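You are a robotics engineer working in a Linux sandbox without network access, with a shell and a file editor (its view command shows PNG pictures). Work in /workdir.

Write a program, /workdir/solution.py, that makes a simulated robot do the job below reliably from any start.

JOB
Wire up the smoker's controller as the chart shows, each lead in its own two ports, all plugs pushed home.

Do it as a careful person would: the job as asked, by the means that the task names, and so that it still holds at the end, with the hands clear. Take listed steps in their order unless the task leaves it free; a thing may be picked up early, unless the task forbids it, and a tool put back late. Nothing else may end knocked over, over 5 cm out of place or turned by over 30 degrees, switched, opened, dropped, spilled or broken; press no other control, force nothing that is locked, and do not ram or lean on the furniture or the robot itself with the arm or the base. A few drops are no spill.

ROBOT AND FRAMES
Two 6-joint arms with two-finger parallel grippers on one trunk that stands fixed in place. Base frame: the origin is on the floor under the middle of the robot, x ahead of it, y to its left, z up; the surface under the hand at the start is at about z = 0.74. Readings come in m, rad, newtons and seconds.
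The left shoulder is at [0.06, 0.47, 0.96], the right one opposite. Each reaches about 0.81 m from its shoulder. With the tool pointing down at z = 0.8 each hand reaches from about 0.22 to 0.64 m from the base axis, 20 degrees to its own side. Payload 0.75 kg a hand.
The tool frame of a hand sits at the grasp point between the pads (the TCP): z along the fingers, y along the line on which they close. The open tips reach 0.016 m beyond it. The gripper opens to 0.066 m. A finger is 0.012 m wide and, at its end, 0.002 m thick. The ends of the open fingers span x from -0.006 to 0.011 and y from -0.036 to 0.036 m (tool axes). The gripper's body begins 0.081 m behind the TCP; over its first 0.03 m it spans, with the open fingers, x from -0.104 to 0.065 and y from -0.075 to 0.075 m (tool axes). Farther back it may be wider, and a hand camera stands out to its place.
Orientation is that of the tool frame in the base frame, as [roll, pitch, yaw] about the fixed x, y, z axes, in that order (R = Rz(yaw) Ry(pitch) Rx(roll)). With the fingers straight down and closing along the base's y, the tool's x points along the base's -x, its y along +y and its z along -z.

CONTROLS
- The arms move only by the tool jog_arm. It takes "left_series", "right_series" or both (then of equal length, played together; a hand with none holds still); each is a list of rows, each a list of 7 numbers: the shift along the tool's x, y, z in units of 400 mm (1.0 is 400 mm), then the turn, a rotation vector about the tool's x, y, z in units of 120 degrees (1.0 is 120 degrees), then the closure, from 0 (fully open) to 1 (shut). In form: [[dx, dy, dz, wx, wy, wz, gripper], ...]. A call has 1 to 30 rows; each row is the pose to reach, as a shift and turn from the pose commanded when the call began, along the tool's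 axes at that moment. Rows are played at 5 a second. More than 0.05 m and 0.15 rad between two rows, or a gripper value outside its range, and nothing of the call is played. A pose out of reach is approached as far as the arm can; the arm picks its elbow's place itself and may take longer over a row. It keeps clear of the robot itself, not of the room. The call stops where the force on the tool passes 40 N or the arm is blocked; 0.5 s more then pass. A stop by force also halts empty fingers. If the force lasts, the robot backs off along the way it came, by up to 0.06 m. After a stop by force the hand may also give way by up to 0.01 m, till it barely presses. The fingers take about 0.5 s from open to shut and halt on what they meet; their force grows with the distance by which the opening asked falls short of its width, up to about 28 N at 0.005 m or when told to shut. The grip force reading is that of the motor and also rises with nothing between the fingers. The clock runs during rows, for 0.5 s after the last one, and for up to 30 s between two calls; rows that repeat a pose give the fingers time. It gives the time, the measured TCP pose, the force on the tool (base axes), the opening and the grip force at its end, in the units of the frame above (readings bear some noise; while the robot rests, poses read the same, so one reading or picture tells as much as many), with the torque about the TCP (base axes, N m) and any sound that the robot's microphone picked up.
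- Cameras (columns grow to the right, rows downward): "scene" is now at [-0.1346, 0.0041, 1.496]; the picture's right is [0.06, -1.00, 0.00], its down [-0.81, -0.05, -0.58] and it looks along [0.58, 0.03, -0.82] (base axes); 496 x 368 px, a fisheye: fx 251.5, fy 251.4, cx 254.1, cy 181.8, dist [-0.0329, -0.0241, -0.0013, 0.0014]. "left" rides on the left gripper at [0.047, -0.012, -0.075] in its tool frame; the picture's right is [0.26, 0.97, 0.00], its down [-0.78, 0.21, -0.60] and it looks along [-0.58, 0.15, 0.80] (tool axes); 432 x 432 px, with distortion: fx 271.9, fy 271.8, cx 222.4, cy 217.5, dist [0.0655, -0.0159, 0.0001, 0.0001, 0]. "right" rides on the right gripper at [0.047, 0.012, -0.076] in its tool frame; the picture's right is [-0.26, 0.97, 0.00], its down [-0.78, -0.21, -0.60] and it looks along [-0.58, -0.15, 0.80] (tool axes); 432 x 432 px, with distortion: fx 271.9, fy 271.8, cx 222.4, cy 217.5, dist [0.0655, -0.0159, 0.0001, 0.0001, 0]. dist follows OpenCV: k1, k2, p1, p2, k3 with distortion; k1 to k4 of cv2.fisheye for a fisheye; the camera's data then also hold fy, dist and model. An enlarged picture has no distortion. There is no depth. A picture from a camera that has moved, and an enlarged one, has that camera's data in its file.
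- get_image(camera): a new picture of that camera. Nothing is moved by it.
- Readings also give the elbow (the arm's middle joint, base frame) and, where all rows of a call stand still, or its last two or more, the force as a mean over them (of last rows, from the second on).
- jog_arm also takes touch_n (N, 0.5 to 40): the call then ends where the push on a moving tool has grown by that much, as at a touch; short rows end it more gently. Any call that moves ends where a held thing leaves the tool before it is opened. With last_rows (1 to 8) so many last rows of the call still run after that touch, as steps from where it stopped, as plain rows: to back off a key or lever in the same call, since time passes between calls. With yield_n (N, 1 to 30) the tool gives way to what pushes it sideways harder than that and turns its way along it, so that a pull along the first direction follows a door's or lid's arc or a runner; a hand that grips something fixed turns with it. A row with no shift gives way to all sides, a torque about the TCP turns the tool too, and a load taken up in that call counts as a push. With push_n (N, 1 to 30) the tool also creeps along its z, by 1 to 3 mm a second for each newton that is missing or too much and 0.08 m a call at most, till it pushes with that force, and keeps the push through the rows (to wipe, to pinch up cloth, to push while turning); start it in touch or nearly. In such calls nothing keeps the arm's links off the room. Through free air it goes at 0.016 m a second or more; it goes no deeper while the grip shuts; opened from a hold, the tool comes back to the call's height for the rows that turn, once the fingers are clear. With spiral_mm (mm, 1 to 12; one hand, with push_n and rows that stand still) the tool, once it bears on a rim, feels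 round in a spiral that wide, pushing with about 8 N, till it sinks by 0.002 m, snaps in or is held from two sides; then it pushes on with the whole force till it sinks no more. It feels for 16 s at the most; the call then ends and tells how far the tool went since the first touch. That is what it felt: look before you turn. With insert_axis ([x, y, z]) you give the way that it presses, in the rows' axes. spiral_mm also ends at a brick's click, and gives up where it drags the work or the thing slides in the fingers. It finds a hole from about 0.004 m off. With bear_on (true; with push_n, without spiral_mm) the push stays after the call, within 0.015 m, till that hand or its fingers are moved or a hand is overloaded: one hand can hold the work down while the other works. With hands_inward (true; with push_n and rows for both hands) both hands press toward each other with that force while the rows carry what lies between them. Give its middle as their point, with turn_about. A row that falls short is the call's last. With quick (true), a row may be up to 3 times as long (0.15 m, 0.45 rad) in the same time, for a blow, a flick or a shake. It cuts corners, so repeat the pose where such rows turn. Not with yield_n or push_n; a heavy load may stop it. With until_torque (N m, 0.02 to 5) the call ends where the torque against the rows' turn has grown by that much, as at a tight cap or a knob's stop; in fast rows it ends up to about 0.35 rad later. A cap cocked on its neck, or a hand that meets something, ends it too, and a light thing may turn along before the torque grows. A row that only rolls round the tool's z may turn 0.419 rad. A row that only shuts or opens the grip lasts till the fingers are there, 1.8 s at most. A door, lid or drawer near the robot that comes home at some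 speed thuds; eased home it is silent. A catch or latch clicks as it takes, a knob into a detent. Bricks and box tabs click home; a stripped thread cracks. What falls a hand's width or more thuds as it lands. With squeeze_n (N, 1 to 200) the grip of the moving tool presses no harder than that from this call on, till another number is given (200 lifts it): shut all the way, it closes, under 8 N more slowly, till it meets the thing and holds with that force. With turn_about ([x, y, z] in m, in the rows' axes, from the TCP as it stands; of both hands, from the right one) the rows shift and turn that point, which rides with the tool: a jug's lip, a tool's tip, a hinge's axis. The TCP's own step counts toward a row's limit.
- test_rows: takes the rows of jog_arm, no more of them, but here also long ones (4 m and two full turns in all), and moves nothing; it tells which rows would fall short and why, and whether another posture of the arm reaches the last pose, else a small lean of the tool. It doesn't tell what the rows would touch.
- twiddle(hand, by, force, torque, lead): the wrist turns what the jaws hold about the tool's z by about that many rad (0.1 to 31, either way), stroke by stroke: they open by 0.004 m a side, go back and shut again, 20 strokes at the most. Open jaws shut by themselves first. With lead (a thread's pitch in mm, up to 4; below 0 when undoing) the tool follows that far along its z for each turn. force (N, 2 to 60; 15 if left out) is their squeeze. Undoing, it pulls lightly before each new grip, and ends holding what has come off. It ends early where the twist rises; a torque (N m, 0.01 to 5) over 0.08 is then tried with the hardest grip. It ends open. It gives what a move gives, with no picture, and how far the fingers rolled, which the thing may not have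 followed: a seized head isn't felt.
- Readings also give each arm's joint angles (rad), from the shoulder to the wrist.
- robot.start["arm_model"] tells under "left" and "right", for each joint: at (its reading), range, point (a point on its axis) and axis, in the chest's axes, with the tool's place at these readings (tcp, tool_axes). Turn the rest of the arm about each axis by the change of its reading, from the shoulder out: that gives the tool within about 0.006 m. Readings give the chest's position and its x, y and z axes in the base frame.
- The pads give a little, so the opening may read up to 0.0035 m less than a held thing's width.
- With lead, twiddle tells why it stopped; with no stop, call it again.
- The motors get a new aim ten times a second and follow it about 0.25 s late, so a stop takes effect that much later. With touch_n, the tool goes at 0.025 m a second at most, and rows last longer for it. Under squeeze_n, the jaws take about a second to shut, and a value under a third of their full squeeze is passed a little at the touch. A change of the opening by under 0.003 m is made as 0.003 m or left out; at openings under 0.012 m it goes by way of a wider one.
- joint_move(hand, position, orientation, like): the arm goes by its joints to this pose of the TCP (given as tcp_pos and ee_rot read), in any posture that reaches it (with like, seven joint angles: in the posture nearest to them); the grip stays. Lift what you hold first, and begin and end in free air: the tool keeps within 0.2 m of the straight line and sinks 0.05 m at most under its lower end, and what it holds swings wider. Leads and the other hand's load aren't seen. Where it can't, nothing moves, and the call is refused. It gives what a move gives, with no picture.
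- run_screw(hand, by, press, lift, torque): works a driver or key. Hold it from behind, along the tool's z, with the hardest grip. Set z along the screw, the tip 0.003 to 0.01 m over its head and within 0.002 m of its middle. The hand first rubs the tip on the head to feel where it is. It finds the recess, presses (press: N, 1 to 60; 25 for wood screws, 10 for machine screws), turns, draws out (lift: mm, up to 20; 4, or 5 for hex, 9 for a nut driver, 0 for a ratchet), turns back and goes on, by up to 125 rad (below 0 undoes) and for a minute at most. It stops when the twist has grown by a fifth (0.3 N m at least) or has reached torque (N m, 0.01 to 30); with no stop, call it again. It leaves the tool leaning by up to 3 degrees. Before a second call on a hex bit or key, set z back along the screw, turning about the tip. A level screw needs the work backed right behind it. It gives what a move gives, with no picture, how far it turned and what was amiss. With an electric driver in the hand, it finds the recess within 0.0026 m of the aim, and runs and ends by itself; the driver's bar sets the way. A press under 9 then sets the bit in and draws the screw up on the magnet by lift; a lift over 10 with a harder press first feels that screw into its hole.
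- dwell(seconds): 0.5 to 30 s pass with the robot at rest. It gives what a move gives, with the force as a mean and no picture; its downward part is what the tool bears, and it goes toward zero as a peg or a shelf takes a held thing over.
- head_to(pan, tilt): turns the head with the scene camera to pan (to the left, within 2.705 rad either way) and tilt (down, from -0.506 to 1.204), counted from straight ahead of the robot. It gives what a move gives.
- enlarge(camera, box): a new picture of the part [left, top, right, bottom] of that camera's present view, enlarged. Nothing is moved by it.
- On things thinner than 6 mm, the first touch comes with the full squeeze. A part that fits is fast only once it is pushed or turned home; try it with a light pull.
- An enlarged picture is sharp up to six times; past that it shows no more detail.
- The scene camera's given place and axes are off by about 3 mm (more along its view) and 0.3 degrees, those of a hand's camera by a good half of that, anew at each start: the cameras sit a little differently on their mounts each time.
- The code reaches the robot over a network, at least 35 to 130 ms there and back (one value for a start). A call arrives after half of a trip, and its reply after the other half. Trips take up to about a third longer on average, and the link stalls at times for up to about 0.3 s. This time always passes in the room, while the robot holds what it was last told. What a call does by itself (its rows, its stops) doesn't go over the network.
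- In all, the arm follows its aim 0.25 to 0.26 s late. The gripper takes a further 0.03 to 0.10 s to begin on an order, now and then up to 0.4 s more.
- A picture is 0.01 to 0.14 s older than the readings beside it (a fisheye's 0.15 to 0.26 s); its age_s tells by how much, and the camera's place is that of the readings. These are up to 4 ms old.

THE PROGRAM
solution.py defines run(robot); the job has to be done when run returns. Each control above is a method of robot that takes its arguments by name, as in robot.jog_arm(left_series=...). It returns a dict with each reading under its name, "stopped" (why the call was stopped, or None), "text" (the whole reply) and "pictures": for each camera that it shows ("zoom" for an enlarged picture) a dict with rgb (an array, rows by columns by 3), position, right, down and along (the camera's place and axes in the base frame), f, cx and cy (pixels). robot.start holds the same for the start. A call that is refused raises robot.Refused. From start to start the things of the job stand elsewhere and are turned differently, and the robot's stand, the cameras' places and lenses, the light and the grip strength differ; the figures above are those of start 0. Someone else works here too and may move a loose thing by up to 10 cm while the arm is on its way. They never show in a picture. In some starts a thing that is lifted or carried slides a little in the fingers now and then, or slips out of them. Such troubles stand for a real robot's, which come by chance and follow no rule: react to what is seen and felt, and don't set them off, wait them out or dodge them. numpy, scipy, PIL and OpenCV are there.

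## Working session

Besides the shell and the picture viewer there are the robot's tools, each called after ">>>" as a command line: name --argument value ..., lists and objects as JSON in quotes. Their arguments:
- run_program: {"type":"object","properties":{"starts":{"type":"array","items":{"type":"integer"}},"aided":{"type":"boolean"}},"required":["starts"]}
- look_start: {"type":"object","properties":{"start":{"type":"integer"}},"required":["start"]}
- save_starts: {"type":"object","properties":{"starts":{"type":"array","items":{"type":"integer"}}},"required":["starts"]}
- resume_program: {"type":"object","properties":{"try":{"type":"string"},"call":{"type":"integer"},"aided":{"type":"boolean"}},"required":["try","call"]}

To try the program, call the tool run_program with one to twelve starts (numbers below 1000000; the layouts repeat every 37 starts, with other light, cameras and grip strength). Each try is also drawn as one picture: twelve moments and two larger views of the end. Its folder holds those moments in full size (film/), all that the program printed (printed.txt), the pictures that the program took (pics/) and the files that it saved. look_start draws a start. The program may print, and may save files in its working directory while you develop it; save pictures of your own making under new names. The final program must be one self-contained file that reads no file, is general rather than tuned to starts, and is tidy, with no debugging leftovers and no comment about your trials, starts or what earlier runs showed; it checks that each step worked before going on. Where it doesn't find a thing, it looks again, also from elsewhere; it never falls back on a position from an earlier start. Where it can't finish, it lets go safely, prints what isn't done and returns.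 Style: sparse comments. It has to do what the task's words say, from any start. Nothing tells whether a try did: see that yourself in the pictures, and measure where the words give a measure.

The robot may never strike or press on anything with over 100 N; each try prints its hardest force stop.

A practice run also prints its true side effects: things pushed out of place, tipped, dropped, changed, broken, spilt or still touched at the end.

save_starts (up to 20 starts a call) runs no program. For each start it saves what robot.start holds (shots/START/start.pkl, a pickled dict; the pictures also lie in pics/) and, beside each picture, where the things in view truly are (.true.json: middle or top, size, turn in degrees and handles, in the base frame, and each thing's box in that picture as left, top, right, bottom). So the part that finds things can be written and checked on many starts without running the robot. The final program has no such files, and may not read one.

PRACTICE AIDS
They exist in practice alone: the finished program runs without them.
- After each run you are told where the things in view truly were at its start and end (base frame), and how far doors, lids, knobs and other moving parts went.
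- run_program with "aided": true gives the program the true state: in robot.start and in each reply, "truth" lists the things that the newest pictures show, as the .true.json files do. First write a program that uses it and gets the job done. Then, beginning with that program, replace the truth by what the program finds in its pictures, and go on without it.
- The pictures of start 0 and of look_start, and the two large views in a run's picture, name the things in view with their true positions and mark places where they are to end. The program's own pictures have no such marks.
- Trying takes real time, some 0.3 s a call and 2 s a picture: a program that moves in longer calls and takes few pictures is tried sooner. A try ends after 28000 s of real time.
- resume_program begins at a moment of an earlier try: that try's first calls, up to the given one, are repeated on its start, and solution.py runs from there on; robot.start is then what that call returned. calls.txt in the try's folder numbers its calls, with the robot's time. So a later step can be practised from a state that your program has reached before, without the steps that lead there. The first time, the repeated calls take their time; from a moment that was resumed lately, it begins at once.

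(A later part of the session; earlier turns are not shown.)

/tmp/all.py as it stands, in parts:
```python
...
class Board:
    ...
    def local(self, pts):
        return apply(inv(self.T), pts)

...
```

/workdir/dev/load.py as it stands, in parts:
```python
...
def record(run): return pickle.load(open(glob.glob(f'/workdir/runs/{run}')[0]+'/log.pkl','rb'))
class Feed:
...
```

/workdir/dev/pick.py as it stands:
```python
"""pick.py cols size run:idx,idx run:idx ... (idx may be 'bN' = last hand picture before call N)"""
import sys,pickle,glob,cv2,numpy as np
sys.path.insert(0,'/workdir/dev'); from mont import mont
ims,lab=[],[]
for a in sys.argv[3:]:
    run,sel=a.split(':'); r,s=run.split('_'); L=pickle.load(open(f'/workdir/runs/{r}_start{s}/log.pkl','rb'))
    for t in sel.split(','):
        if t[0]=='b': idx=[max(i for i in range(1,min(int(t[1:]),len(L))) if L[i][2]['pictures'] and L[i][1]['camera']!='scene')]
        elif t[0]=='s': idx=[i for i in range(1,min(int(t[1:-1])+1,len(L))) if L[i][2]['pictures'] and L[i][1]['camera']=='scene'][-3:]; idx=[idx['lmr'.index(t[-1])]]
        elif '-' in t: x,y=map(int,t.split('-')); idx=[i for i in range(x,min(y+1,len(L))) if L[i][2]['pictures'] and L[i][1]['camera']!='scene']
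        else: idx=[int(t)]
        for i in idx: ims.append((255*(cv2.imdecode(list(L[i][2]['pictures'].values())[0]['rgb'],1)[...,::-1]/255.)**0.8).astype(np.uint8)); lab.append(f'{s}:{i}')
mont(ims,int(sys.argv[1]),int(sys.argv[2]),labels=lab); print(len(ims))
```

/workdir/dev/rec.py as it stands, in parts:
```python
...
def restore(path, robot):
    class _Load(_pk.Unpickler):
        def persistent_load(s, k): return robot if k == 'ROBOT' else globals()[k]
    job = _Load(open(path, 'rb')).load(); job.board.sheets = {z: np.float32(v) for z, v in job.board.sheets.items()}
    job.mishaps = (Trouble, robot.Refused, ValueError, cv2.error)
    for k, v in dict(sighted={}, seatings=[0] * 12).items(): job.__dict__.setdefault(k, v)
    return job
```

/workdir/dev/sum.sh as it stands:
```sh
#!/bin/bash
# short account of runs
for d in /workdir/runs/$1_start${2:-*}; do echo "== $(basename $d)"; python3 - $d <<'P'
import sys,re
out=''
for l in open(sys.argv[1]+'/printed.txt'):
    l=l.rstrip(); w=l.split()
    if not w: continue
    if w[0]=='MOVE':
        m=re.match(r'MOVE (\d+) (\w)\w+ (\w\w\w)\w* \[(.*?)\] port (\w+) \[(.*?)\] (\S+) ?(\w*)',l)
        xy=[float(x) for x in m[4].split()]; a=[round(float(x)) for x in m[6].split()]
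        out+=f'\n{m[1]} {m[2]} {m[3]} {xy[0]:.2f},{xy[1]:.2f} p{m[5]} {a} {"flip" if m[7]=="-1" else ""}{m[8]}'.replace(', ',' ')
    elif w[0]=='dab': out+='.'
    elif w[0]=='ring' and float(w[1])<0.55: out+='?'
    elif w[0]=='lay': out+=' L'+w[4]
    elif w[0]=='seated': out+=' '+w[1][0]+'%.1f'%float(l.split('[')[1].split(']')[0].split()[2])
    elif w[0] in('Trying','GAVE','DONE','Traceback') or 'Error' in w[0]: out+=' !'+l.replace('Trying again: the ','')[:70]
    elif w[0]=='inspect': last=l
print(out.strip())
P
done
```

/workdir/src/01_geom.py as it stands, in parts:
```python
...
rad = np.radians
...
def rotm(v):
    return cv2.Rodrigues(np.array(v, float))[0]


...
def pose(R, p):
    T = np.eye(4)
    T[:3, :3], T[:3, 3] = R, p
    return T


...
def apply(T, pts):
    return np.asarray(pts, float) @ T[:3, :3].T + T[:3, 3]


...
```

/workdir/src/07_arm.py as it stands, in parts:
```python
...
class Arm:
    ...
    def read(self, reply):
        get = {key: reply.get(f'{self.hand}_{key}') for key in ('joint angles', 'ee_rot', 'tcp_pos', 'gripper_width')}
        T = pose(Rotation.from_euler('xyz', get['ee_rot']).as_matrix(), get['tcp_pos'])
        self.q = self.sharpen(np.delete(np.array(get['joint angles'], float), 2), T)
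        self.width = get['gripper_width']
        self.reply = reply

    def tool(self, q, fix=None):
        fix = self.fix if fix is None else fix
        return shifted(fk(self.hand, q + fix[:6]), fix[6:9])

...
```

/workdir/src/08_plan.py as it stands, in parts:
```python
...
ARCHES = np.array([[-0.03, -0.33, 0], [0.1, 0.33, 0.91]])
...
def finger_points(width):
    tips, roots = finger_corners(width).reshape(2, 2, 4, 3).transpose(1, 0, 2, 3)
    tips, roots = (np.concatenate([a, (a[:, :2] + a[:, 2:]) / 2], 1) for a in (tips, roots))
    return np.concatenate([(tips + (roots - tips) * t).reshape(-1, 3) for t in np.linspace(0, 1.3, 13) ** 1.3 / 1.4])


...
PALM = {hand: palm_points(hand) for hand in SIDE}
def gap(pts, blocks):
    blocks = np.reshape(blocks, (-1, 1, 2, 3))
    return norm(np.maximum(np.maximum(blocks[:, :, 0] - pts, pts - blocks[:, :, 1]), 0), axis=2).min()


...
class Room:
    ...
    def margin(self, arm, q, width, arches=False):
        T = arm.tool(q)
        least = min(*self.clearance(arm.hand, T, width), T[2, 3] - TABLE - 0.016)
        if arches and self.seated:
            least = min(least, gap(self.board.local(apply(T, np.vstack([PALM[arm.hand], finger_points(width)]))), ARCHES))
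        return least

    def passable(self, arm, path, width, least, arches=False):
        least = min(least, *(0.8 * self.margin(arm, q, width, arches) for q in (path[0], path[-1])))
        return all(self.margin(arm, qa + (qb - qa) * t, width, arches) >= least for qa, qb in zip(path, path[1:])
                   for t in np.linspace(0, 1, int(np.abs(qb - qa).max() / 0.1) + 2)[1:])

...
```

>>> run_program --starts '[1,3,4,6,8,10]'

```text
start 1: the program ran to its end; ended at 889 s after 696 calls; force stops 1, the hardest at 40 N; side effects: none; picture: runs/021_start1/film.png
truly, at the start (base frame, m): red lead middle [0.454, 0.293, 0.743]; red plug middle [0.472, 0.459, 0.747], turned 1.0 degrees; red plug middle [0.466, 0.128, 0.747], turned 2.0 degrees; orange lead middle [0.413, -0.256, 0.743]; orange plug middle [0.441, -0.093, 0.747], turned 1.0 degrees; orange plug middle [0.378, -0.417, 0.747], turned -2.0 degrees; purple lead middle [0.333, 0.245, 0.743]; purple plug middle [0.352, 0.41, 0.747], turned 3.0 degrees; purple plug middle [0.314, 0.081, 0.747], turned -3.0 degrees; yellow lead middle [0.369, 0.176, 0.743]; yellow plug middle [0.409, 0.339, 0.747], turned -4.0 degrees; yellow plug middle [0.328, 0.013, 0.747], turned -11.0 degrees; green lead middle [0.3, -0.257, 0.743]; green plug middle [0.284, -0.09, 0.747], turned 9.0 degrees; green plug middle [0.315, -0.425, 0.747], turned 12.0 degrees; blue lead middle [0.42, -0.226, 0.744]
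truly, at the end (base frame, m): red lead middle [0.503, 0.135, 0.832]; red plug middle [0.516, 0.012, 0.817], turned -48.0 degrees; orange plug middle [0.554, 0.161, 0.769], turned 40.0 degrees; purple lead middle [0.299, 0.248, 0.743]; purple plug middle [0.312, 0.082, 0.748], turned 10.0 degrees; yellow lead middle [0.469, -0.006, 0.796]; yellow plug middle [0.516, -0.023, 0.812], turned -37.0 degrees; green lead middle [0.506, -0.217, 0.817]; green plug middle [0.503, -0.275, 0.795], turned 144.0 degrees; blue lead middle [0.512, -0.223, 0.848]; blue plug middle [0.503, -0.349, 0.797], turned -24.0 degrees; chip carton middle [0.415, -1.35, 0.748], turned -93.0 degrees; flask middle [0.511, -1.353, 0.748], turned -85.0 degrees
 than a row can; nothing moved.
Leaving another way: the right arm refused to move: row 1 steps farther than a row can; nothing moved.
Not done: the orange plug is not home in its box.
Not done: the orange plug is not home in the controller.
Not done: the yellow plug is not home in its box.
Not done: the purple plug is not home in its box.
Not done: the purple plug is not home in the controller.

start 3: the program ran to its end; ended at 853 s after 610 calls; force stops 0; side effects: none; picture: runs/021_start3/film.png
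truly, at the start (base frame, m): red lead middle [0.352, 0.2, 0.743]; red plug middle [0.345, 0.366, 0.747], turned 6.0 degrees; red plug middle [0.358, 0.034, 0.747], turned 9.0 degrees; orange lead middle [0.429, -0.185, 0.743]; orange plug middle [0.449, -0.02, 0.748], turned -177.0 degrees; orange plug middle [0.409, -0.349, 0.747], turned -6.0 degrees; purple lead middle [0.425, 0.069, 0.743]; purple plug middle [0.396, 0.232, 0.747], turned -170.0 degrees; purple plug middle [0.459, -0.093, 0.747], turned 17.0 degrees; yellow lead middle [0.445, 0.229, 0.743]; yellow plug middle [0.435, 0.396, 0.747], turned 13.0 degrees; yellow plug middle [0.456, 0.061, 0.747], turned 7.0 degrees; green lead middle [0.28, -0.237, 0.743]; green plug middle [0.296, -0.405, 0.747], turned 13.0 degrees; blue lead middle [0.374, -0.307, 0.743]; blue plug middle [0.322, -0.149, 0.747], turned 20.0 degrees
truly, at the end (base frame, m): red lead middle [0.513, 0.152, 0.838]; red plug middle [0.516, 0.014, 0.815], turned 16.0 degrees; orange lead middle [0.516, 0.144, 0.882]; orange plug middle [0.503, 0.195, 0.797], turned 24.0 degrees; purple lead middle [0.504, 0.047, 0.836]; purple plug middle [0.504, 0.12, 0.798], turned 31.0 degrees; purple plug middle [0.515, -0.057, 0.815], turned 109.0 degrees; yellow lead middle [0.507, -0.125, 0.832]; yellow plug middle [0.503, -0.2, 0.795], turned 161.0 degrees; green lead middle [0.509, -0.224, 0.822]; green plug middle [0.516, -0.128, 0.812], turned 139.0 degrees; green plug middle [0.503, -0.275, 0.795], turned 136.0 degrees; blue lead middle [0.514, -0.222, 0.851]; blue plug middle [0.503, -0.349, 0.798], turned -16.0 degrees
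3 -0.  8.2] [-3.9 3.1 12.7] 
  push 11 [-0.  1.1 4.1] [ 4.4 -5.8 11.7] 
  push 15 [-0.0687 1.278  0.6177] [ 7.1 -10.5 16.9] snap
 stands 0.725 [-1.2584 0.4379 0.2764]
 seated True [-1.2584 0.4379 0.2764] [-0.0073 -0.0097 -0.9999]
MARK 607 t 851
inspect 0:0.72/1.0 1:0.85/0.2 2:0.67/0.9 11:0.64/-0.1 10:0.82/-0.3 7:0.72/0.8 8:0.86/0.0 6:0.73/-0.2 9:0.82/-0.7 4:0.69/-0.7 5:0.79/-0.4 3:0.79/-0.7
DONE

start 4: the program ran to its end; ended at 745 s after 564 calls; force stops 0; side effects: none; picture: runs/021_start4/film.png
truly, at the start (base frame, m): red lead middle [0.429, 0.305, 0.749]; red plug middle [0.391, 0.467, 0.747], turned -164.0 degrees; red plug middle [0.465, 0.142, 0.747], turned 10.0 degrees; orange lead middle [0.449, -0.272, 0.743]; orange plug middle [0.393, -0.116, 0.748], turned -149.0 degrees; purple lead middle [0.324, 0.233, 0.743]; purple plug middle [0.304, 0.397, 0.747], turned 6.0 degrees; purple plug middle [0.38, 0.082, 0.747], turned 31.0 degrees; yellow lead middle [0.379, 0.24, 0.744]; yellow plug middle [0.302, 0.09, 0.748], turned 162.0 degrees; green lead middle [0.397, -0.174, 0.743]; green plug middle [0.4, -0.006, 0.747], turned 4.0 degrees; green plug middle [0.393, -0.342, 0.747], turned 6.0 degrees; blue lead middle [0.3, -0.229, 0.743]; blue plug middle [0.317, -0.064, 0.747], turned -4.0 degrees; blue plug middle [0.282, -0.393, 0.747], turned 149.0 degrees
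truly, at the end (base frame, m): red lead middle [0.513, 0.203, 0.835]; red plug middle [0.516, 0.065, 0.815], turned -173.0 degrees; orange lead middle [0.505, 0.192, 0.884]; purple lead middle [0.514, 0.096, 0.842]; purple plug middle [0.516, -0.008, 0.815], turned 1.0 degrees; yellow lead middle [0.538, -0.059, 0.854]; yellow plug middle [0.503, -0.15, 0.795], turned 132.0 degrees; yellow plug middle [0.516, 0.027, 0.812], turned 153.0 degrees; green lead middle [0.551, -0.157, 0.849]; green plug middle [0.516, -0.078, 0.812], turned 84.0 degrees; green plug middle [0.503, -0.225, 0.795], turned 141.0 degrees; blue lead middle [0.511, -0.18, 0.839]; blue plug middle [0.503, -0.298, 0.798], turned 164.0 degrees
 -0.3 7. ] [ 3.9 -1.7 11.7] 
  push 11 [ 1. -0.4 4.7] [ 1.9 -0.3 18.3] 
  push 15 [-0.5028 -0.4687 -0.2  ] [ 3.3 0.5 22.7] snap
 stands 0.8187 [-0.0541 -0.2351 0.3634]
 seated True [-0.0541 -0.2351 0.3634] [ 0.0039 -0.0023 -1.  ]
MARK 561 t 744
inspect 0:0.68/0.8 2:0.70/-0.3 1:0.84/-0.3 10:0.66/0.1 7:0.83/0.8 11:0.81/-0.3 8:0.86/-0.4 9:0.84/0.2 6:0.86/-0.5 5:0.72/0.7 4:0.72/-0.3 3:0.84/-0.8
DONE

start 6: the program ran to its end; ended at 1055 s after 737 calls; force stops 0; side effects: none; picture: runs/021_start6/film.png
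truly, at the start (base frame, m): red lead middle [0.291, 0.158, 0.743]; red plug middle [0.284, 0.324, 0.747], turned 7.0 degrees; red plug middle [0.297, -0.007, 0.747], turned 10.0 degrees; orange lead middle [0.374, -0.225, 0.743]; orange plug middle [0.403, -0.062, 0.747], turned 0.0 degrees; orange plug middle [0.345, -0.388, 0.747], turned -7.0 degrees; purple lead middle [0.324, 0.248, 0.743]; purple plug middle [0.264, 0.403, 0.747], turned 31.0 degrees; purple plug middle [0.384, 0.094, 0.747], turned 25.0 degrees; yellow lead middle [0.36, 0.084, 0.743]; yellow plug middle [0.371, 0.252, 0.747], turned 1.0 degrees; yellow plug middle [0.352, -0.083, 0.747], turned -1.0 degrees; green lead middle [0.231, -0.198, 0.743]; green plug middle [0.242, -0.366, 0.747], turned 11.0 degrees; blue lead middle [0.278, -0.304, 0.743]; blue plug middle [0.292, -0.139, 0.747], turned -3.0 degrees
truly, at the end (base frame, m): red lead middle [0.477, 0.093, 0.848]; red plug middle [0.453, 0.219, 0.797], turned 67.0 degrees; orange lead middle [0.451, 0.059, 0.819]; orange plug middle [0.453, 0.145, 0.797], turned 67.0 degrees; purple lead middle [0.455, 0.004, 0.828]; purple plug middle [0.466, -0.108, 0.814], turned 75.0 degrees; yellow lead middle [0.49, -0.165, 0.875]; yellow plug middle [0.466, -0.072, 0.812], turned -21.0 degrees; yellow plug middle [0.453, -0.25, 0.795], turned 164.0 degrees; green lead middle [0.455, -0.271, 0.827]; green plug middle [0.466, -0.178, 0.812], turned 171.0 degrees; green plug middle [0.453, -0.325, 0.795], turned 148.0 degrees; blue lead middle [0.462, -0.273, 0.848]; blue plug middle [0.453, -0.399, 0.797], turned -14.0 degrees
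 -0.8 5.8] [6.8 1.5 8.1] 
  push 11 [ 0.8 -0.7 3.8] [ 2. -1.8 17. ] 
  push 15 [ 0.1047 -0.9108 -1.1642] [ 5.3 1.6 22.1] snap
 stands 0.7188 [ 0.6844 -0.455 -0.5004]
 seated True [ 0.6844 -0.455 -0.5004] [ 0.0062 0.0085 -0.9999]
MARK 734 t 1054
inspect 0:0.76/0.6 2:0.58/0.6 1:0.69/0.7 10:0.82/-0.8 7:0.82/0.7 6:0.50/0.6 9:0.84/-0.6 8:0.86/-0.2 11:0.79/-0.3 5:0.81/-0.4 3:0.78/-0.3 4:0.63/-0.7
DONE

start 8: the program ran to its end; ended at 672 s after 488 calls; force stops 0; side effects: none; picture: runs/021_start8/film.png
truly, at the start (base frame, m): red lead middle [0.348, 0.24, 0.744]; red plug middle [0.31, 0.402, 0.747], turned -179.0 degrees; red plug middle [0.411, 0.086, 0.747], turned 23.0 degrees; orange lead middle [0.358, -0.118, 0.743]; orange plug middle [0.313, 0.041, 0.747], turned 25.0 degrees; orange plug middle [0.402, -0.278, 0.747], turned 19.0 degrees; purple lead middle [0.242, 0.256, 0.743]; purple plug middle [0.226, 0.421, 0.747], turned 16.0 degrees; purple plug middle [0.259, 0.092, 0.747], turned 9.0 degrees; yellow lead middle [0.365, 0.225, 0.743]; yellow plug middle [0.379, 0.391, 0.747], turned 1.0 degrees; yellow plug middle [0.352, 0.059, 0.747], turned 1.0 degrees; green lead middle [0.242, -0.173, 0.743]; green plug middle [0.214, -0.339, 0.747], turned -2.0 degrees; blue lead middle [0.348, -0.294, 0.743]; blue plug middle [0.303, -0.134, 0.747], turned 18.0 degrees
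truly, at the end (base frame, m): red lead middle [0.457, 0.2, 0.841]; red plug middle [0.466, 0.063, 0.815], turned 47.0 degrees; orange lead middle [0.504, 0.17, 0.847]; orange plug middle [0.465, 0.097, 0.815], turned 37.0 degrees; purple lead middle [0.445, 0.098, 0.84]; purple plug middle [0.453, 0.17, 0.798], turned -129.0 degrees; yellow lead middle [0.479, -0.07, 0.882]; yellow plug middle [0.453, -0.15, 0.795], turned 130.0 degrees; green lead middle [0.45, -0.176, 0.846]; green plug middle [0.453, -0.225, 0.795], turned -32.0 degrees; green plug middle [0.466, -0.078, 0.812], turned -154.0 degrees; blue lead middle [0.462, -0.174, 0.849]; blue plug middle [0.453, -0.299, 0.797], turned -14.0 degrees
dab [0. 0.] [-0.6 -1.9 -2.1]
  push 7 [-0.4 -0.3 3.7] [ 3.8 -9.3 10.4] 
  push 11 [-0.5241 -0.4886 -1.1564] [ 3.9 -6.1 16.2] snap
 stands 0.725 [-0.017  0.0241 0.0853]
 seated True [-0.017  0.0241 0.0853] [-0.0103 0.0003 -0.9999]
MARK 485 t 670
inspect 1:0.82/0.3 0:0.77/0.8 2:0.68/0.3 6:0.81/-0.7 7:0.66/-0.4 10:0.79/-1.2 11:0.81/-0.4 8:0.87/-0.5 9:0.86/-1.3 5:0.81/0.3 4:0.71/0.0 3:0.86/-0.5
DONE

start 10: the program ran to its end; ended at 769 s after 551 calls; force stops 2, the hardest at 40 N; side effects: none; picture: runs/021_start10/film.png
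truly, at the start (base frame, m): red lead middle [0.415, 0.211, 0.743]; red plug middle [0.459, 0.371, 0.747], turned -9.0 degrees; red plug middle [0.37, 0.052, 0.747], turned -12.0 degrees; orange lead middle [0.412, -0.271, 0.743]; orange plug middle [0.423, -0.106, 0.747], turned 6.0 degrees; orange plug middle [0.401, -0.436, 0.747], turned -1.0 degrees; purple lead middle [0.332, 0.19, 0.743]; purple plug middle [0.378, 0.349, 0.747], turned -5.0 degrees; purple plug middle [0.287, 0.031, 0.747], turned -12.0 degrees; yellow lead middle [0.365, 0.15, 0.75]; yellow plug middle [0.333, 0.315, 0.747], turned -179.0 degrees; yellow plug middle [0.391, -0.016, 0.747], turned 11.0 degrees; green lead middle [0.296, -0.309, 0.744]; green plug middle [0.31, -0.148, 0.747], turned 4.0 degrees; green plug middle [0.27, -0.471, 0.747], turned 178.0 degrees; blue lead middle [0.325, -0.204, 0.744]
truly, at the end (base frame, m): red lead middle [0.508, 0.152, 0.839]; red plug middle [0.516, 0.014, 0.815], turned 19.0 degrees; orange lead middle [0.514, 0.145, 0.881]; orange plug middle [0.503, 0.195, 0.797], turned 20.0 degrees; purple lead middle [0.517, 0.033, 0.846]; yellow lead middle [0.523, -0.123, 0.879]; yellow plug middle [0.503, -0.201, 0.797], turned -125.0 degrees; green lead middle [0.528, -0.19, 0.844]; green plug middle [0.516, -0.127, 0.813], turned -59.0 degrees; green plug middle [0.503, -0.275, 0.795], turned 162.0 degrees; blue lead middle [0.509, -0.22, 0.851]; blue plug middle [0.516, -0.093, 0.814], turned 156.0 degrees; blue plug middle [0.502, -0.349, 0.798], turned 167.0 degrees
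 [-0.3002 0.2689 -1.206 ]
  push 7 [-0.5 -0.1 4.5] [-2.9 -4.9 13.4] 
  push 11 [-0.3506 -0.2363 -0.5101] [ 1.4 -0.1 16.3] snap
 stands 0.6813 [-0.2264 -0.0853 0.0361]
 seated True [-0.2264 -0.0853 0.0361] [-0.0012 0.0121 -0.9999]
MARK 548 t 768
inspect 1:0.84/-0.2 0:0.74/0.3 2:0.78/-0.3 6:0.69/0.3 7:0.86/-0.1 9:0.74/-0.4 8:0.86/0.4 11:0.82/0.4 10:0.82/-1.2 3:0.81/1.1 4:0.81/-0.3 5:0.81/-0.5
DONE
```

```bash
cd /workdir; dev/sum.sh 021
```

```text
== 021_start1
63 r gre 0.32,-0.43 p4 [40 0 -40 20]  L0.17. T-0.4
99 r gre 0.42,-0.31 pNone [0 15 0 0] 
121 r gre 0.29,-0.28 p11 [40 0 0 0] . T-0.6
160 r blu 0.38,-0.07 p5 [40 0 -20 40]  L0.17. T-0.2
194 r blu 0.33,-0.50 p10 [40 0 0 0] . T-0.2
228 l yel 0.33,0.01 p8 [40 0 -20 40]  L0.17. T-0.4
272 r yel 0.39,-0.11 p3 [24 -15 0 0] ... T2.9
324 r yel 0.51,-0.20 p3 [40 0 0 0] UNPLUG. T4.3
359 r yel 0.51,-0.20 p3 [40 0 0 0] UNPLUG.. T6.4
404 r yel 0.51,-0.20 p3 [40 0 0 0] UNPLUG !yellow plug has slipped out.
426 l yel 0.52,-0.03 p8 [40 -20 -20 40] UNPLUG !left arm stopped in row 4 (left hand): the arm was blocked; the comman
447 r ora 0.38,-0.42 p6 [40 0 20 -40]  L0.17. T-0.6
482 l ora 0.33,0.15 p1 [24 0 0 0] . T0.3
517 l red 0.48,0.46 p0 [40 -15 50 -10]  L0.17. T0.2
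554 l red 0.33,0.37 p7 [32 0 -10 0] . T-0.2
593 r yel 0.45,-0.04 p8 [40 0 -10 40]  L0.17. T-0.5
629 r yel 0.44,-0.09 p3 [40 15 0 0]  !yellow plug is not in plain view where it was.
640 r yel 0.44,-0.09 p3 [32 0 0 0]  !yellow plug is not in plain view where it was.
651 r yel 0.44,-0.09 p3 [24 0 0 0]  !yellow plug is not in plain view where it was.
662 r yel 0.44,-0.09 p3 [40 30 0 0]  !yellow plug is not in plain view where it was.
673 r yel 0.44,-0.09 p3 [32 15 0 0]  !yellow plug is not in plain view where it was.
685 r yel 0.44,-0.09 pNone [0 -15 0 0]  !right arm refused to move: row 1 steps farther than a row can; nothing !GAVE UP the right hand does not get clear
== 021_start10
63 r ora 0.40,-0.44 p6 [40 0 30 -30]  L0.17. T-0.2
97 l ora 0.37,0.20 p1 [24 0 0 0] . T0.0
133 l red 0.46,0.38 p0 [32 0 20 -40]  L0.17. T0.2
169 l red 0.34,0.38 p7 [32 0 -10 0] . T-0.1
205 l pur 0.28,0.03 p2 [32 0 -50 10]  L0.17. T0.3
243 l pur 0.40,0.04 pNone [0 0 0 0] 
264 l pur 0.32,0.11 p9 [32 0 -30 0] . T0.1
297 l yel 0.35,0.29 p8 [40 0 -10 50]  L0.09. T-0.2
331 r yel 0.42,-0.21 pNone [0 0 0 0] 
352 r yel 0.30,0.01 p3 [32 0 0 0] ... T0.5
402 r gre 0.27,-0.47 p4 [40 -15 -10 50]  L0.17. T0.2
441 r gre 0.40,-0.35 p11 [32 15 0 0] . T0.2
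482 r blu 0.32,-0.46 p5 [40 0 -20 40]  L0.17. T-0.4
520 r blu 0.42,-0.42 p10 [32 -30 0 0] . T0.0 !DONE
== 021_start3
63 r gre 0.29,-0.41 p4 [40 0 -40 20]  L0.17. T-0.6
103 r gre 0.38,-0.35 p11 [32 -15 0 0] . T-0.4
143 r blu 0.32,-0.15 p5 [40 0 -20 40]  L0.17. T-0.4
180 r blu 0.45,-0.61 p10 [40 0 0 0] . T-0.0
215 l red 0.34,0.36 p0 [40 0 20 -40]  L0.17. T0.2
251 l red 0.43,0.36 p7 [32 15 -10 0] ... T0.3
314 l yel 0.44,0.41 p8 [40 0 -20 40]  L0.17. T-0.3
351 r yel 0.36,-0.21 p3 [24 15 0 0] . T0.2
386 r ora 0.40,-0.35 p6 [40 15 20 -30]  L0.17. T-0.3
423 l ora 0.38,0.23 p1 [24 0 0 0] . T0.3
457 l pur 0.40,0.19 p2 [32 0 30 -30]  L0.17.. T-0.4
499 l pur 0.49,0.40 p9 [32 -15 -20 0]  !Trying again: no way was found to carry the purple plug.
523 l pur 0.49,0.40 p9 [24 -30 -20 0]  !Trying again: no way was found to carry the purple plug.
548 l pur 0.49,0.40 pNone [0 0 0 0] 
571 l pur 0.28,0.12 p9 [40 0 -20 0] .. T0.3 !DONE
== 021_start4
63 r blu 0.29,-0.39 p5 [40 0 -20 40]  L0.17. T-0.1
98 r blu 0.35,-0.41 p10 [32 0 0 0] . T-0.0
132 l red 0.40,0.47 p0 [40 0 10 -50]  L0.17. T0.3
174 l red 0.38,0.46 p7 [32 0 0 0] . T-0.2
212 r gre 0.40,-0.34 p4 [40 0 -40 20]  L0.17. T-0.3
247 r gre 0.42,-0.29 p11 [24 -15 0 0] . T-0.2
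288 l yel 0.31,0.10 p8 [40 0 -20 30]  L0.17. T-0.3
322 r yel 0.43,-0.05 pNone [0 0 0 0] flip
345 r yel 0.33,-0.09 p3 [24 0 0 0] ?..... T-0.2
409 l pur 0.31,0.40 p2 [40 0 40 -20]  L0.17. T-0.6
444 l pur 0.32,0.24 p9 [32 -15 -10 0] ... T0.3
491 r ora 0.52,-0.47 p6 [32 15 30 -30]  L0.17. T0.5
529 l ora 0.37,0.26 p1 [24 0 10 0] . T0.4 !DONE
== 021_start6
63 r blu 0.30,-0.14 p5 [40 0 -20 40]  L0.17. T-0.0
98 r blu 0.29,-0.59 p10 [40 0 0 0] . T-0.6
135 r ora 0.35,-0.39 p1 [32 0 40 -10]  L0.17. T-0.1
173 l ora 0.28,0.25 p6 [32 0 0 0] . T-0.3
209 l red 0.30,-0.01 p0 [40 0 -50 10]  L0.17????. T2.3
256 l red 0.46,0.22 p0 [40 0 -50 10] UNPLUG L0.17. T0.0
296 l red 0.33,0.17 p7 [24 -30 -10 0] . T-0.1
330 l pur 0.27,0.40 p2 [40 0 20 -40]  L0.17. T0.3
366 l pur 0.39,0.26 pNone [0 15 0 0] 
390 l pur 0.40,-0.00 pNone [20 15 0 0] 
413 l ora 0.47,-0.00 p1 [40 0 40 -20] UNPLUG L0.17. T1.9
452 l ora 0.46,0.14 p1 [40 0 40 -20] UNPLUG L0.17... T-0.4
520 l ora 0.33,0.25 p6 [40 0 0 0] . T-0.4
554 l pur 0.29,0.03 p9 [24 0 -40 0] . T-0.4
590 l yel 0.36,0.25 p8 [32 0 -20 40]  L0.17. T-0.5
627 r yel 0.33,-0.27 p3 [32 30 0 0] . T0.1
667 r gre 0.25,-0.37 p4 [40 -30 -40 20]  L0.17. T-0.1
705 r gre 0.26,-0.39 p11 [32 0 0 0] . T-0.5 !DONE
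== 021_start8
63 r ora 0.31,0.04 p6 [40 0 30 -30]  L0.17. T-0.1
99 l ora 0.33,0.20 p1 [24 0 10 0] . T0.6
135 l red 0.31,0.41 p0 [40 0 20 -40]  L0.17. T0.7
170 l red 0.39,0.43 p7 [32 0 0 0] . T0.1
206 r blu 0.30,-0.14 p5 [40 0 -20 40]  L0.17. T0.2
241 r blu 0.31,-0.47 p10 [40 0 0 0] . T0.1
277 r gre 0.27,-0.01 p4 [40 30 -40 20]  L0.17. T-0.2
314 r gre 0.26,-0.27 p11 [40 0 0 0] . T-0.7
348 l yel 0.38,0.39 p8 [40 -15 -20 40]  L0.17. T-0.2
384 r yel 0.36,-0.19 p3 [32 30 0 0] . T0.3
419 l pur 0.26,0.09 p2 [40 -30 40 -20]  L0.17. T-0.3
455 l pur 0.24,0.25 p9 [40 0 0 0] . T0.1 !DONE
```

```bash
cd /workdir; grep -v '^$' runs/021_start10/printed.txt | sed -n "/MOVE 352/,/MOVE 482/p" | grep -v 'sight\|survey\|options' | cut -c1-170; grep -n -i "stop\|Leaving" runs/021_start10/printed.txt runs/021_start10/calls.txt | cut -c1-200; python3 - <<'E'
import pickle
for s in (1,10):
    L=pickle.load(open(f'/workdir/runs/021_start{s}/log.pkl','rb'))
    for i,e in enumerate(L):
        if e[2].get('stopped') or (e[2].get('heard') and 'snap' not in str(e[2].get('heard'))): print(s,i,e[0],str(e[2].get('stopped'))[:90],e[2].get('heard'))
E
```

```text
MOVE 352 right yellow [0.302 0.007] port 3 [32. 0. 0. 0.] 1 
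 down [32. 0.] 0.034 [-0.2296 0.8775 -0.6702] [-11.4 -16.1  4.9]
 in hand 1 0.5875 [ 2.9 0.3 10.6] [ 0.7 31. ] 0.0135
 bring 0.13 0.5 32
 in hand 1 0.6375 [ 2.6 0.3 11.1] [ 0.2 31.3] 0.0135
 ring 0.9609 [ 1.1507 -0.0824 -1.2138]
 ring 0.9215 [ 0.0725 0.2956 -0.2173]
 in hand 1 0.6438 [ 2.8 0.4 10.7] [ 0.4 30.6] 0.0135
 dab [0. 0.] [1.5042 0.2917 0.2636]
  push 7 [ 1.6 0.4 14.1] [ 6.3 1.6 12.2] 
 dab [0. 0.] [ 0.0579 -0.1528 -0.0854]
  push 7 [ 0.3 0. 13.7] [-4.2 -0.7 16.7] 
 ring 0.9276 [-0.062  0.0419 -0.0917]
 in hand 1 0.7125 [ 2.6 0.3 10.9] [-0.2 31.2] 0.0135
 dab [-0.5 0. ] [ 0.3954 -0.6073 -1.0428]
  push 7 [-0.7 -0.2 6.5] [8.2 5.7 8.1] 
  push 11 [-1.4 -0.4 3.7] [ 5.  0.2 17.8] 
  push 15 [-2.7 0.1 -0.3] [ 5.3 3. 23.1] snap
 stands 0.8812 [-1.5196 0.1034 0.4608]
 seated True [-1.5196 0.1034 0.4608] [ 0.0075 0.0036 -1.  ]
MARK 396 t 562
inspect 1:0.84/-0.2 0:0.74/0.3 2:0.77/-0.3 6:0.69/0.3 7:0.86/-0.2 9:0.74/-0.1 8:0.87/-0.5 3:0.81/-0.7
MOVE 402 right green [ 0.268 -0.469] port 4 [ 40. -15. -10. 50.] 1 
 down [ 40. -15.] 0.0372 [2.7 1.3 1.8] [ 8.4 4.8 -8.8]
 in hand 7 0.6937 [ 4.4 0.4 14.5] [ 0.7 37.9] 0.0133
 lay None 45 0 0.17 36 46
 in hand 7 0.5437 [ 4.4 0.2 14.5] [-0.4 39.7] 0.0135
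 ring 0.9643 [ 0.676 -0.0909 -1.2273]
 ring 0.9323 [ 0.0299 0.2777 -0.3106]
 in hand 7 0.5312 [ 4.4 0.2 14.6] [-0.3 39.8] 0.0135
 dab [0. 0.] [-0.3888 -0.0587 -1.8617]
  push 7 [-1.4 -0.4 6.8] [6.7 2.7 8.7] 
  push 11 [-2.3 -0.4 2.8] [ 4.9 -0.6 13.1] 
  push 15 [-3. -0.1 0.1] [ 3.9 0.5 20.3] snap
 stands 0.875 [-0.5402 -0.1881 0.1676]
 seated True [-0.5402 -0.1881 0.1676] [ 0.0096 0.0108 -0.9999]
MARK 435 t 621
inspect 1:0.84/-0.2 0:0.72/0.3 2:0.77/-0.3 6:0.69/0.3 7:0.86/-0.2 9:0.75/0.0 8:0.87/-0.5 3:0.81/-0.7 4:0.81/-0.7
MOVE 441 right green [ 0.401 -0.351] port 11 [32. 15. 0. 0.] 1 
 down [32. 15.] 0.0372 [ 0.2367 0.94  -0.0042] [ 9.6 6.6 -8. ]
 in hand 1 0.6813 [ 5.2 0.4 11.5] [ 0.1 31.7] 0.0135
 bring 0.13 0.5 32
 in hand 1 0.6312 [ 5.1 0.3 12. ] [-0.4 31.6] 0.0135
 ring 0.9518 [-0.9862 0.1184 0.1173]
 ring 0.9011 [ 0.3263 0.2576 -0.2259]
 in hand 1 0.6 [ 5.1 0.4 11.9] [-0.4 31.7] 0.0135
 dab [0. 0.] [-0.4924 0.8339 -1.1882]
  push 7 [-0.5 -0.4 8.8] [ 0.5 -1.6 11.3] 
  push 11 [-0.5 -0.3 4.2] [ 5.5 3.5 13.8] 
  push 15 [-1.3968 -0.4053 -0.3951] [ 5.2 4.3 20.8] snap
 stands 0.7312 [ 0.4701 -0.0634 0.1663]
 seated True [ 0.4701 -0.0634 0.1663] [ 0.0006 0.0108 -0.9999]
Leaving another way: the right arm stopped in row 7 (right hand): the force on the tool passed its limit at 40 N (the readings are from after the stop); the commanded pos
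Leaving another way: the right arm stopped in row 11 (right hand): the force on the tool passed its limit at 40 N (the readings are from after the stop); the commanded po
MARK 476 t 672
inspect 1:0.86/-0.2 0:0.72/0.3 2:0.78/-0.3 6:0.69/0.3 7:0.86/-0.2 9:0.74/0.2 8:0.86/0.4 11:0.83/0.4 3:0.80/1.0 4:0.82/-0.3
MOVE 482 right blue [ 0.319 -0.46 ] port 5 [ 40.  0. -20. 40.] 1 
runs/021_start10/printed.txt:236:Leaving another way: the right arm stopped in row 7 (right hand): the force on the tool passed its limit at 40 N (the readings are from after the stop); the commanded 
runs/021_start10/printed.txt:237:Leaving another way: the right arm stopped in row 11 (right hand): the force on the tool passed its limit at 40 N (the readings are from after the stop); the commanded
1 335 jog_arm None pop
1 372 jog_arm None pop
1 418 jog_arm None pop
1 439 jog_arm stopped in row 4 (left hand): the arm was blocked; the commanded pose is now the measured  pop
1 584 jog_arm stopped in row 11 (left hand): the force on the tool passed its limit at 40 N (the reading pop
1 585 jog_arm None pop
10 472 jog_arm stopped in row 7 (right hand): the force on the tool passed its limit at 40 N (the reading None
10 473 jog_arm stopped in row 11 (right hand): the force on the tool passed its limit at 40 N (the readin None
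```

```bash
cd /workdir; python3 dev/pick.py 4 400 021_10:455-471,s441r,s482r,s482m; python3 - <<'E'
exec(open('/workdir/dev/load.py').read())
L=record('021_start10')
for i in range(466,478):
    e=L[i]; r=e[2]
    if e[0]=='jog_arm': print(i,len(e[1]['right_series']),np.round(r['right_tcp_pos'],3),np.round(np.degrees(r['right_ee_rot'])),r['right_force'],r['right_gripper_width'])
E
```

```text
8
466 4 [ 0.5   -0.117  0.83 ] [177.  58. 179.] [5.5, 3.5, 13.8] 0.0135
467 4 [ 0.499 -0.117  0.825] [177.  58. 180.] [5.2, 4.3, 20.8] 0.0135
468 4 [ 0.499 -0.117  0.825] [ 178.   58. -180.] [-5.6, -4.2, 0.7] 0.0135
469 3 [ 0.5   -0.116  0.826] [ 178.   58. -180.] [-2.7, -3.8, -0.4] 0.0237
471 5 [ 0.441 -0.118  0.865] [177.  58. 180.] [7.6, 10.3, -8.4] 0.0237
472 22 [ 0.479 -0.232  0.896] [-159.   49. -172.] [-0.9, 4.7, -3.7] 0.025
473 11 [ 0.517 -0.147  0.833] [-179.   59.  179.] [-1.8, -2.8, 2.4] 0.0247
474 3 [ 0.516 -0.143  0.833] [179.  59. 177.] [-14.6, -30.0, 20.2] 0.0242
475 7 [ 0.459 -0.161  0.841] [180.  60. 176.] [36.2, 7.0, -9.1] 0.0239
476 21 [ 0.31  -0.53   1.034] [ 179.    2. -178.] [11.4, -2.6, 3.8] 0.0237
```

View /workdir/pics/m.png

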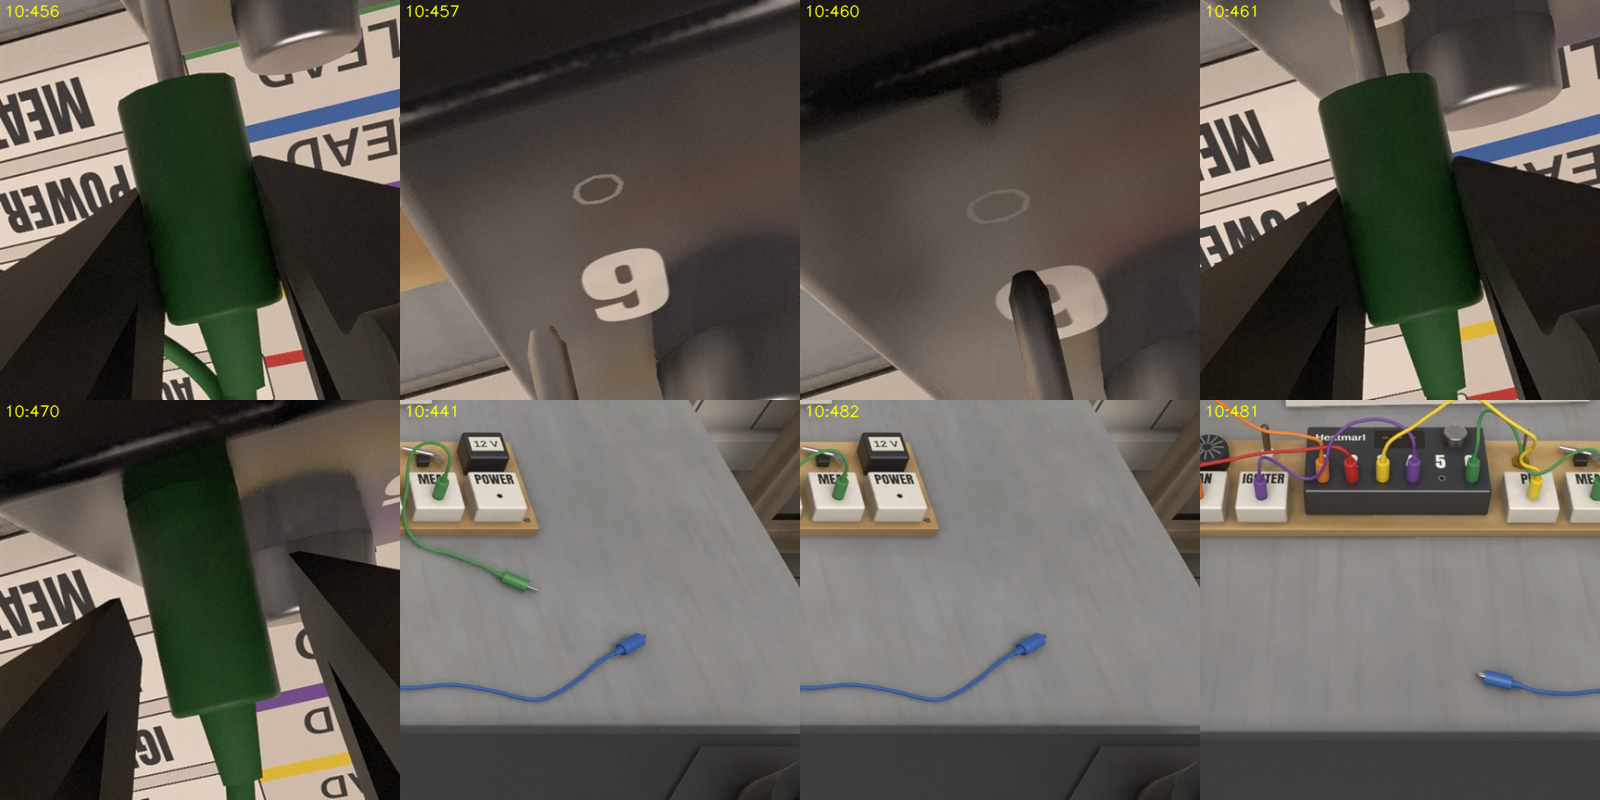

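```bash
cd /workdir; cat > dev/rows.py <<'E'
"""rows.py RUN_startS call : where the rows of a call were to take the hand (board frame)"""
exec(open('/workdir/dev/load.py').read())
L=record(sys.argv[1]); st=sorted(glob.glob(f'/workdir/runs/{sys.argv[1]}/state_*'))[0]
job=restore(st,Feed(L)) if False else None
class R: Refused=KeyError
job=restore(st,R)
for n in map(int,sys.argv[2:]):
    e=L[n]; hand='left' if 'left_series' in e[1] else 'right'; arm=job.arms[hand]
    j=max(k for k in range(n) if hand+'_tcp_pos' in L[k][2]); arm.read(L[j][2]); T0=arm.T
    print(n,e[2]['stopped'],e[2].get('heard'))
    for k,row in enumerate([[0]*7]+e[1][hand+'_series']):
        T=T0@pose(rotm(np.array(row[3:6])*rad(120)),np.array(row[:3])*0.4)
        f=job.board.local(apply(T,finger_points(0.024))); p=job.board.local(apply(T,PALM[hand]))
        if k<14: print(k,job.board.local(T[:3,3]).round(3),'z',T[:3,2].round(2),'gap f %.3f p %.3f'%(gap(f,ARCHES),gap(p,ARCHES)))
E
python3 dev/rows.py 021_start10 472; python3 dev/rows.py 021_start1 583 584;  grep -v '^$' runs/021_start1/printed.txt | sed -n "/MOVE 554/,/MOVE 593/p" | grep -v 'sight\|options\|push\|ring\|hand' | cut -c1-270
```

```text
472 stopped in row 7 (right hand): the force on the tool passed its limit at 40 N (the readings are from after the stop); the commanded pose is now the measured one None
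0 [-0.054 -0.089  0.864] z [ 0.85  0.   -0.53] gap f 0.009 p 0.077
1 [-0.036 -0.122  0.879] z [ 0.84 -0.09 -0.53] gap f 0.000 p 0.063
2 [-0.023 -0.156  0.894] z [ 0.83 -0.17 -0.54] gap f 0.000 p 0.052
3 [-0.013 -0.19   0.907] z [ 0.8  -0.26 -0.55] gap f 0.000 p 0.043
4 [-0.007 -0.224  0.919] z [ 0.76 -0.33 -0.56] gap f 0.000 p 0.038
5 [-0.004 -0.258  0.93 ] z [ 0.71 -0.4  -0.58] gap f 0.002 p 0.037
6 [-0.005 -0.29   0.941] z [ 0.65 -0.46 -0.6 ] gap f 0.011 p 0.042
7 [-0.009 -0.321  0.95 ] z [ 0.59 -0.51 -0.62] gap f 0.020 p 0.049
8 [-0.016 -0.35   0.959] z [ 0.53 -0.55 -0.65] gap f 0.032 p 0.058
9 [-0.025 -0.377  0.967] z [ 0.46 -0.58 -0.68] gap f 0.051 p 0.068
10 [-0.036 -0.401  0.974] z [ 0.39 -0.59 -0.71] gap f 0.072 p 0.080
11 [-0.049 -0.423  0.981] z [ 0.32 -0.59 -0.74] gap f 0.095 p 0.092
12 [-0.063 -0.443  0.988] z [ 0.25 -0.58 -0.77] gap f 0.117 p 0.106
13 [-0.078 -0.459  0.994] z [ 0.19 -0.56 -0.81] gap f 0.139 p 0.121
583 None None
0 [0.006 0.053 0.825] z [ 0.85 -0.15 -0.5 ] gap f 0.000 p 0.004
1 [0.005 0.051 0.836] z [ 0.86 -0.17 -0.49] gap f 0.000 p 0.009
2 [-0.01   0.054  0.844] z [ 0.86 -0.17 -0.49] gap f 0.000 p 0.024
3 [-0.025  0.058  0.853] z [ 0.86 -0.17 -0.49] gap f 0.000 p 0.039
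4 [-0.04   0.061  0.861] z [ 0.86 -0.16 -0.49] gap f 0.000 p 0.055
5 [-0.055  0.064  0.869] z [ 0.86 -0.16 -0.49] gap f 0.007 p 0.072
584 stopped in row 11 (left hand): the force on the tool passed its limit at 40 N (the readings are from after the stop); the commanded pose is now the measured one pop
0 [-0.055  0.062  0.86 ] z [ 0.85 -0.16 -0.5 ] gap f 0.007 p 0.069
1 [-0.033  0.094  0.874] z [ 0.86 -0.08 -0.5 ] gap f 0.000 p 0.060
2 [-0.014  0.127  0.887] z [ 0.86  0.   -0.52] gap f 0.000 p 0.056
3 [0.001 0.161 0.9  ] z [ 0.84  0.08 -0.53] gap f 0.000 p 0.043
4 [0.013 0.196 0.912] z [ 0.82  0.16 -0.55] gap f 0.000 p 0.034
5 [0.021 0.23  0.922] z [ 0.79  0.23 -0.57] gap f 0.000 p 0.029
6 [0.026 0.265 0.932] z [ 0.75  0.29 -0.59] gap f 0.003 p 0.032
7 [0.028 0.298 0.941] z [ 0.71  0.35 -0.62] gap f 0.012 p 0.040
8 [0.027 0.33  0.95 ] z [ 0.66  0.4  -0.64] gap f 0.020 p 0.048
9 [0.023 0.361 0.957] z [ 0.6   0.43 -0.67] gap f 0.036 p 0.058
10 [0.017 0.39  0.964] z [ 0.54  0.46 -0.7 ] gap f 0.057 p 0.067
11 [0.008 0.418 0.971] z [ 0.48  0.48 -0.73] gap f 0.078 p 0.076
12 [-0.003  0.443  0.977] z [ 0.42  0.49 -0.76] gap f 0.099 p 0.085
13 [-0.015  0.466  0.983] z [ 0.36  0.5  -0.79] gap f 0.121 p 0.100
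MOVE 554 left red [0.3285 0.37 ] port 7 [ 32.  0. -10.  0.] 1 
 down [32. 0.] 0.034 [0.9208 0.3821 0.1535] [-12.5  5.4  9.3]
 dab [0. 0.] [-0.1068 -0.026 -0.9947]
 stands 0.725 [ 0.5182 0.2103 -0.1984]
 seated True [ 0.5182 0.2103 -0.1984] [ 0.0006 -0.0329 -0.9995]
MARK 587 t 780
The orange plug has come out of its port.
The orange plug has come out of its port.
inspect 1:0.00/0.0 0:0.58/2.0 11:0.83/-0.3 10:0.69/-0.2 6:0.00/0.0 7:0.83/2.4 4:0.51/-0.7 5:0.79/-0.3
survey yel0:0.531/-0.246/-174/0.83,0.450/-0.042/6/0.84 pur0:0.298/0.415/84/0.95,0.315/0.080/-90/0.94
MOVE 593 right yellow [ 0.4505 -0.042 ] port 8 [ 40.  0. -10. 40.] 1 
```

```bash
cd /workdir; cat > dev/t.py <<'E'
exec(open('/workdir/dev/load.py').read())
class R: Refused=KeyError
L=record('021_start10'); job=restore('/workdir/runs/021_start10/state_476.pkl',R); arm=job.arms['right']; goal=arm.q.copy(); arm.read(L[471][2])
print(arm.q,goal)
for lift in (0,0.15,0.3,0.5,0.7):
    back=np.array([0,lift,0,0,0,0]); path=[arm.q,arm.q-back,goal-back,goal]
    print(lift,job.room.passable(arm,path,arm.width,0.02,True),job.room.passable(arm,path,arm.width,0.02),[job.board.local(arm.tool(q)[:3,3]).round(3) for q in path])
    print('  ',[round(job.room.margin(arm,qa+(qb-qa)*t,arm.width,True),3) for qa,qb in zip(path,path[1:]) for t in np.linspace(0,1,6)])
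E
python3 dev/t.py
```

```text
[ 1.016   0.5153  1.8821 -1.5641  0.7678  2.2454] [-0.2499 -0.3528  2.0188  0.0201  1.447  -0.2941]
0 False True [array([-0.054, -0.089,  0.864]), array([-0.054, -0.089,  0.864]), array([-0.193, -0.486,  1.034]), array([-0.193, -0.486,  1.034])]
   [np.float64(0.009), np.float64(0.009), np.float64(0.009), np.float64(0.009), np.float64(0.009), np.float64(0.009), np.float64(0.009), np.float64(0.0), np.float64(0.03), np.float64(0.111), np.float64(0.176), np.float64(0.212), np.float64(0.212), np.float64(0.212), np.float64(0.212), np.float64(0.212), np.float64(0.212), np.float64(0.212)]
0.15 False True [array([-0.054, -0.089,  0.864]), array([-0.049, -0.081,  0.939]), array([-0.207, -0.482,  1.071]), array([-0.193, -0.486,  1.034])]
   [np.float64(0.009), np.float64(0.007), np.float64(0.006), np.float64(0.005), np.float64(0.007), np.float64(0.016), np.float64(0.016), np.float64(0.057), np.float64(0.084), np.float64(0.156), np.float64(0.208), np.float64(0.238), np.float64(0.238), np.float64(0.233), np.float64(0.228), np.float64(0.223), np.float64(0.218), np.float64(0.212)]
0.3 False True [array([-0.054, -0.089,  0.864]), array([-0.05 , -0.084,  1.015]), array([-0.225, -0.477,  1.106]), array([-0.193, -0.486,  1.034])]
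   [np.float64(0.009), np.float64(0.006), np.float64(0.007), np.float64(0.03), np.float64(0.059), np.float64(0.089), np.float64(0.089), np.float64(0.126), np.float64(0.143), np.float64(0.196), np.float64(0.251), np.float64(0.263), np.float64(0.263), np.float64(0.253), np.float64(0.243), np.float64(0.233), np.float64(0.223), np.float64(0.212)]
0.5 False True [array([-0.054, -0.089,  0.864]), array([-0.062, -0.101,  1.113]), array([-0.257, -0.469,  1.146]), array([-0.193, -0.486,  1.034])]
   [np.float64(0.009), np.float64(0.004), np.float64(0.04), np.float64(0.089), np.float64(0.139), np.float64(0.185), np.float64(0.185), np.float64(0.158), np.float64(0.188), np.float64(0.253), np.float64(0.301), np.float64(0.293), np.float64(0.293), np.float64(0.278), np.float64(0.263), np.float64(0.246), np.float64(0.23), np.float64(0.212)]
0.7 False True [array([-0.054, -0.089,  0.864]), array([-0.083, -0.135,  1.206]), array([-0.297, -0.458,  1.179]), array([-0.193, -0.486,  1.034])]
   [np.float64(0.009), np.float64(0.012), np.float64(0.079), np.float64(0.149), np.float64(0.193), np.float64(0.226), np.float64(0.226), np.float64(0.218), np.float64(0.245), np.float64(0.302), np.float64(0.336), np.float64(0.321), np.float64(0.321), np.float64(0.302), np.float64(0.281), np.float64(0.259), np.float64(0.236), np.float64(0.212)]
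```

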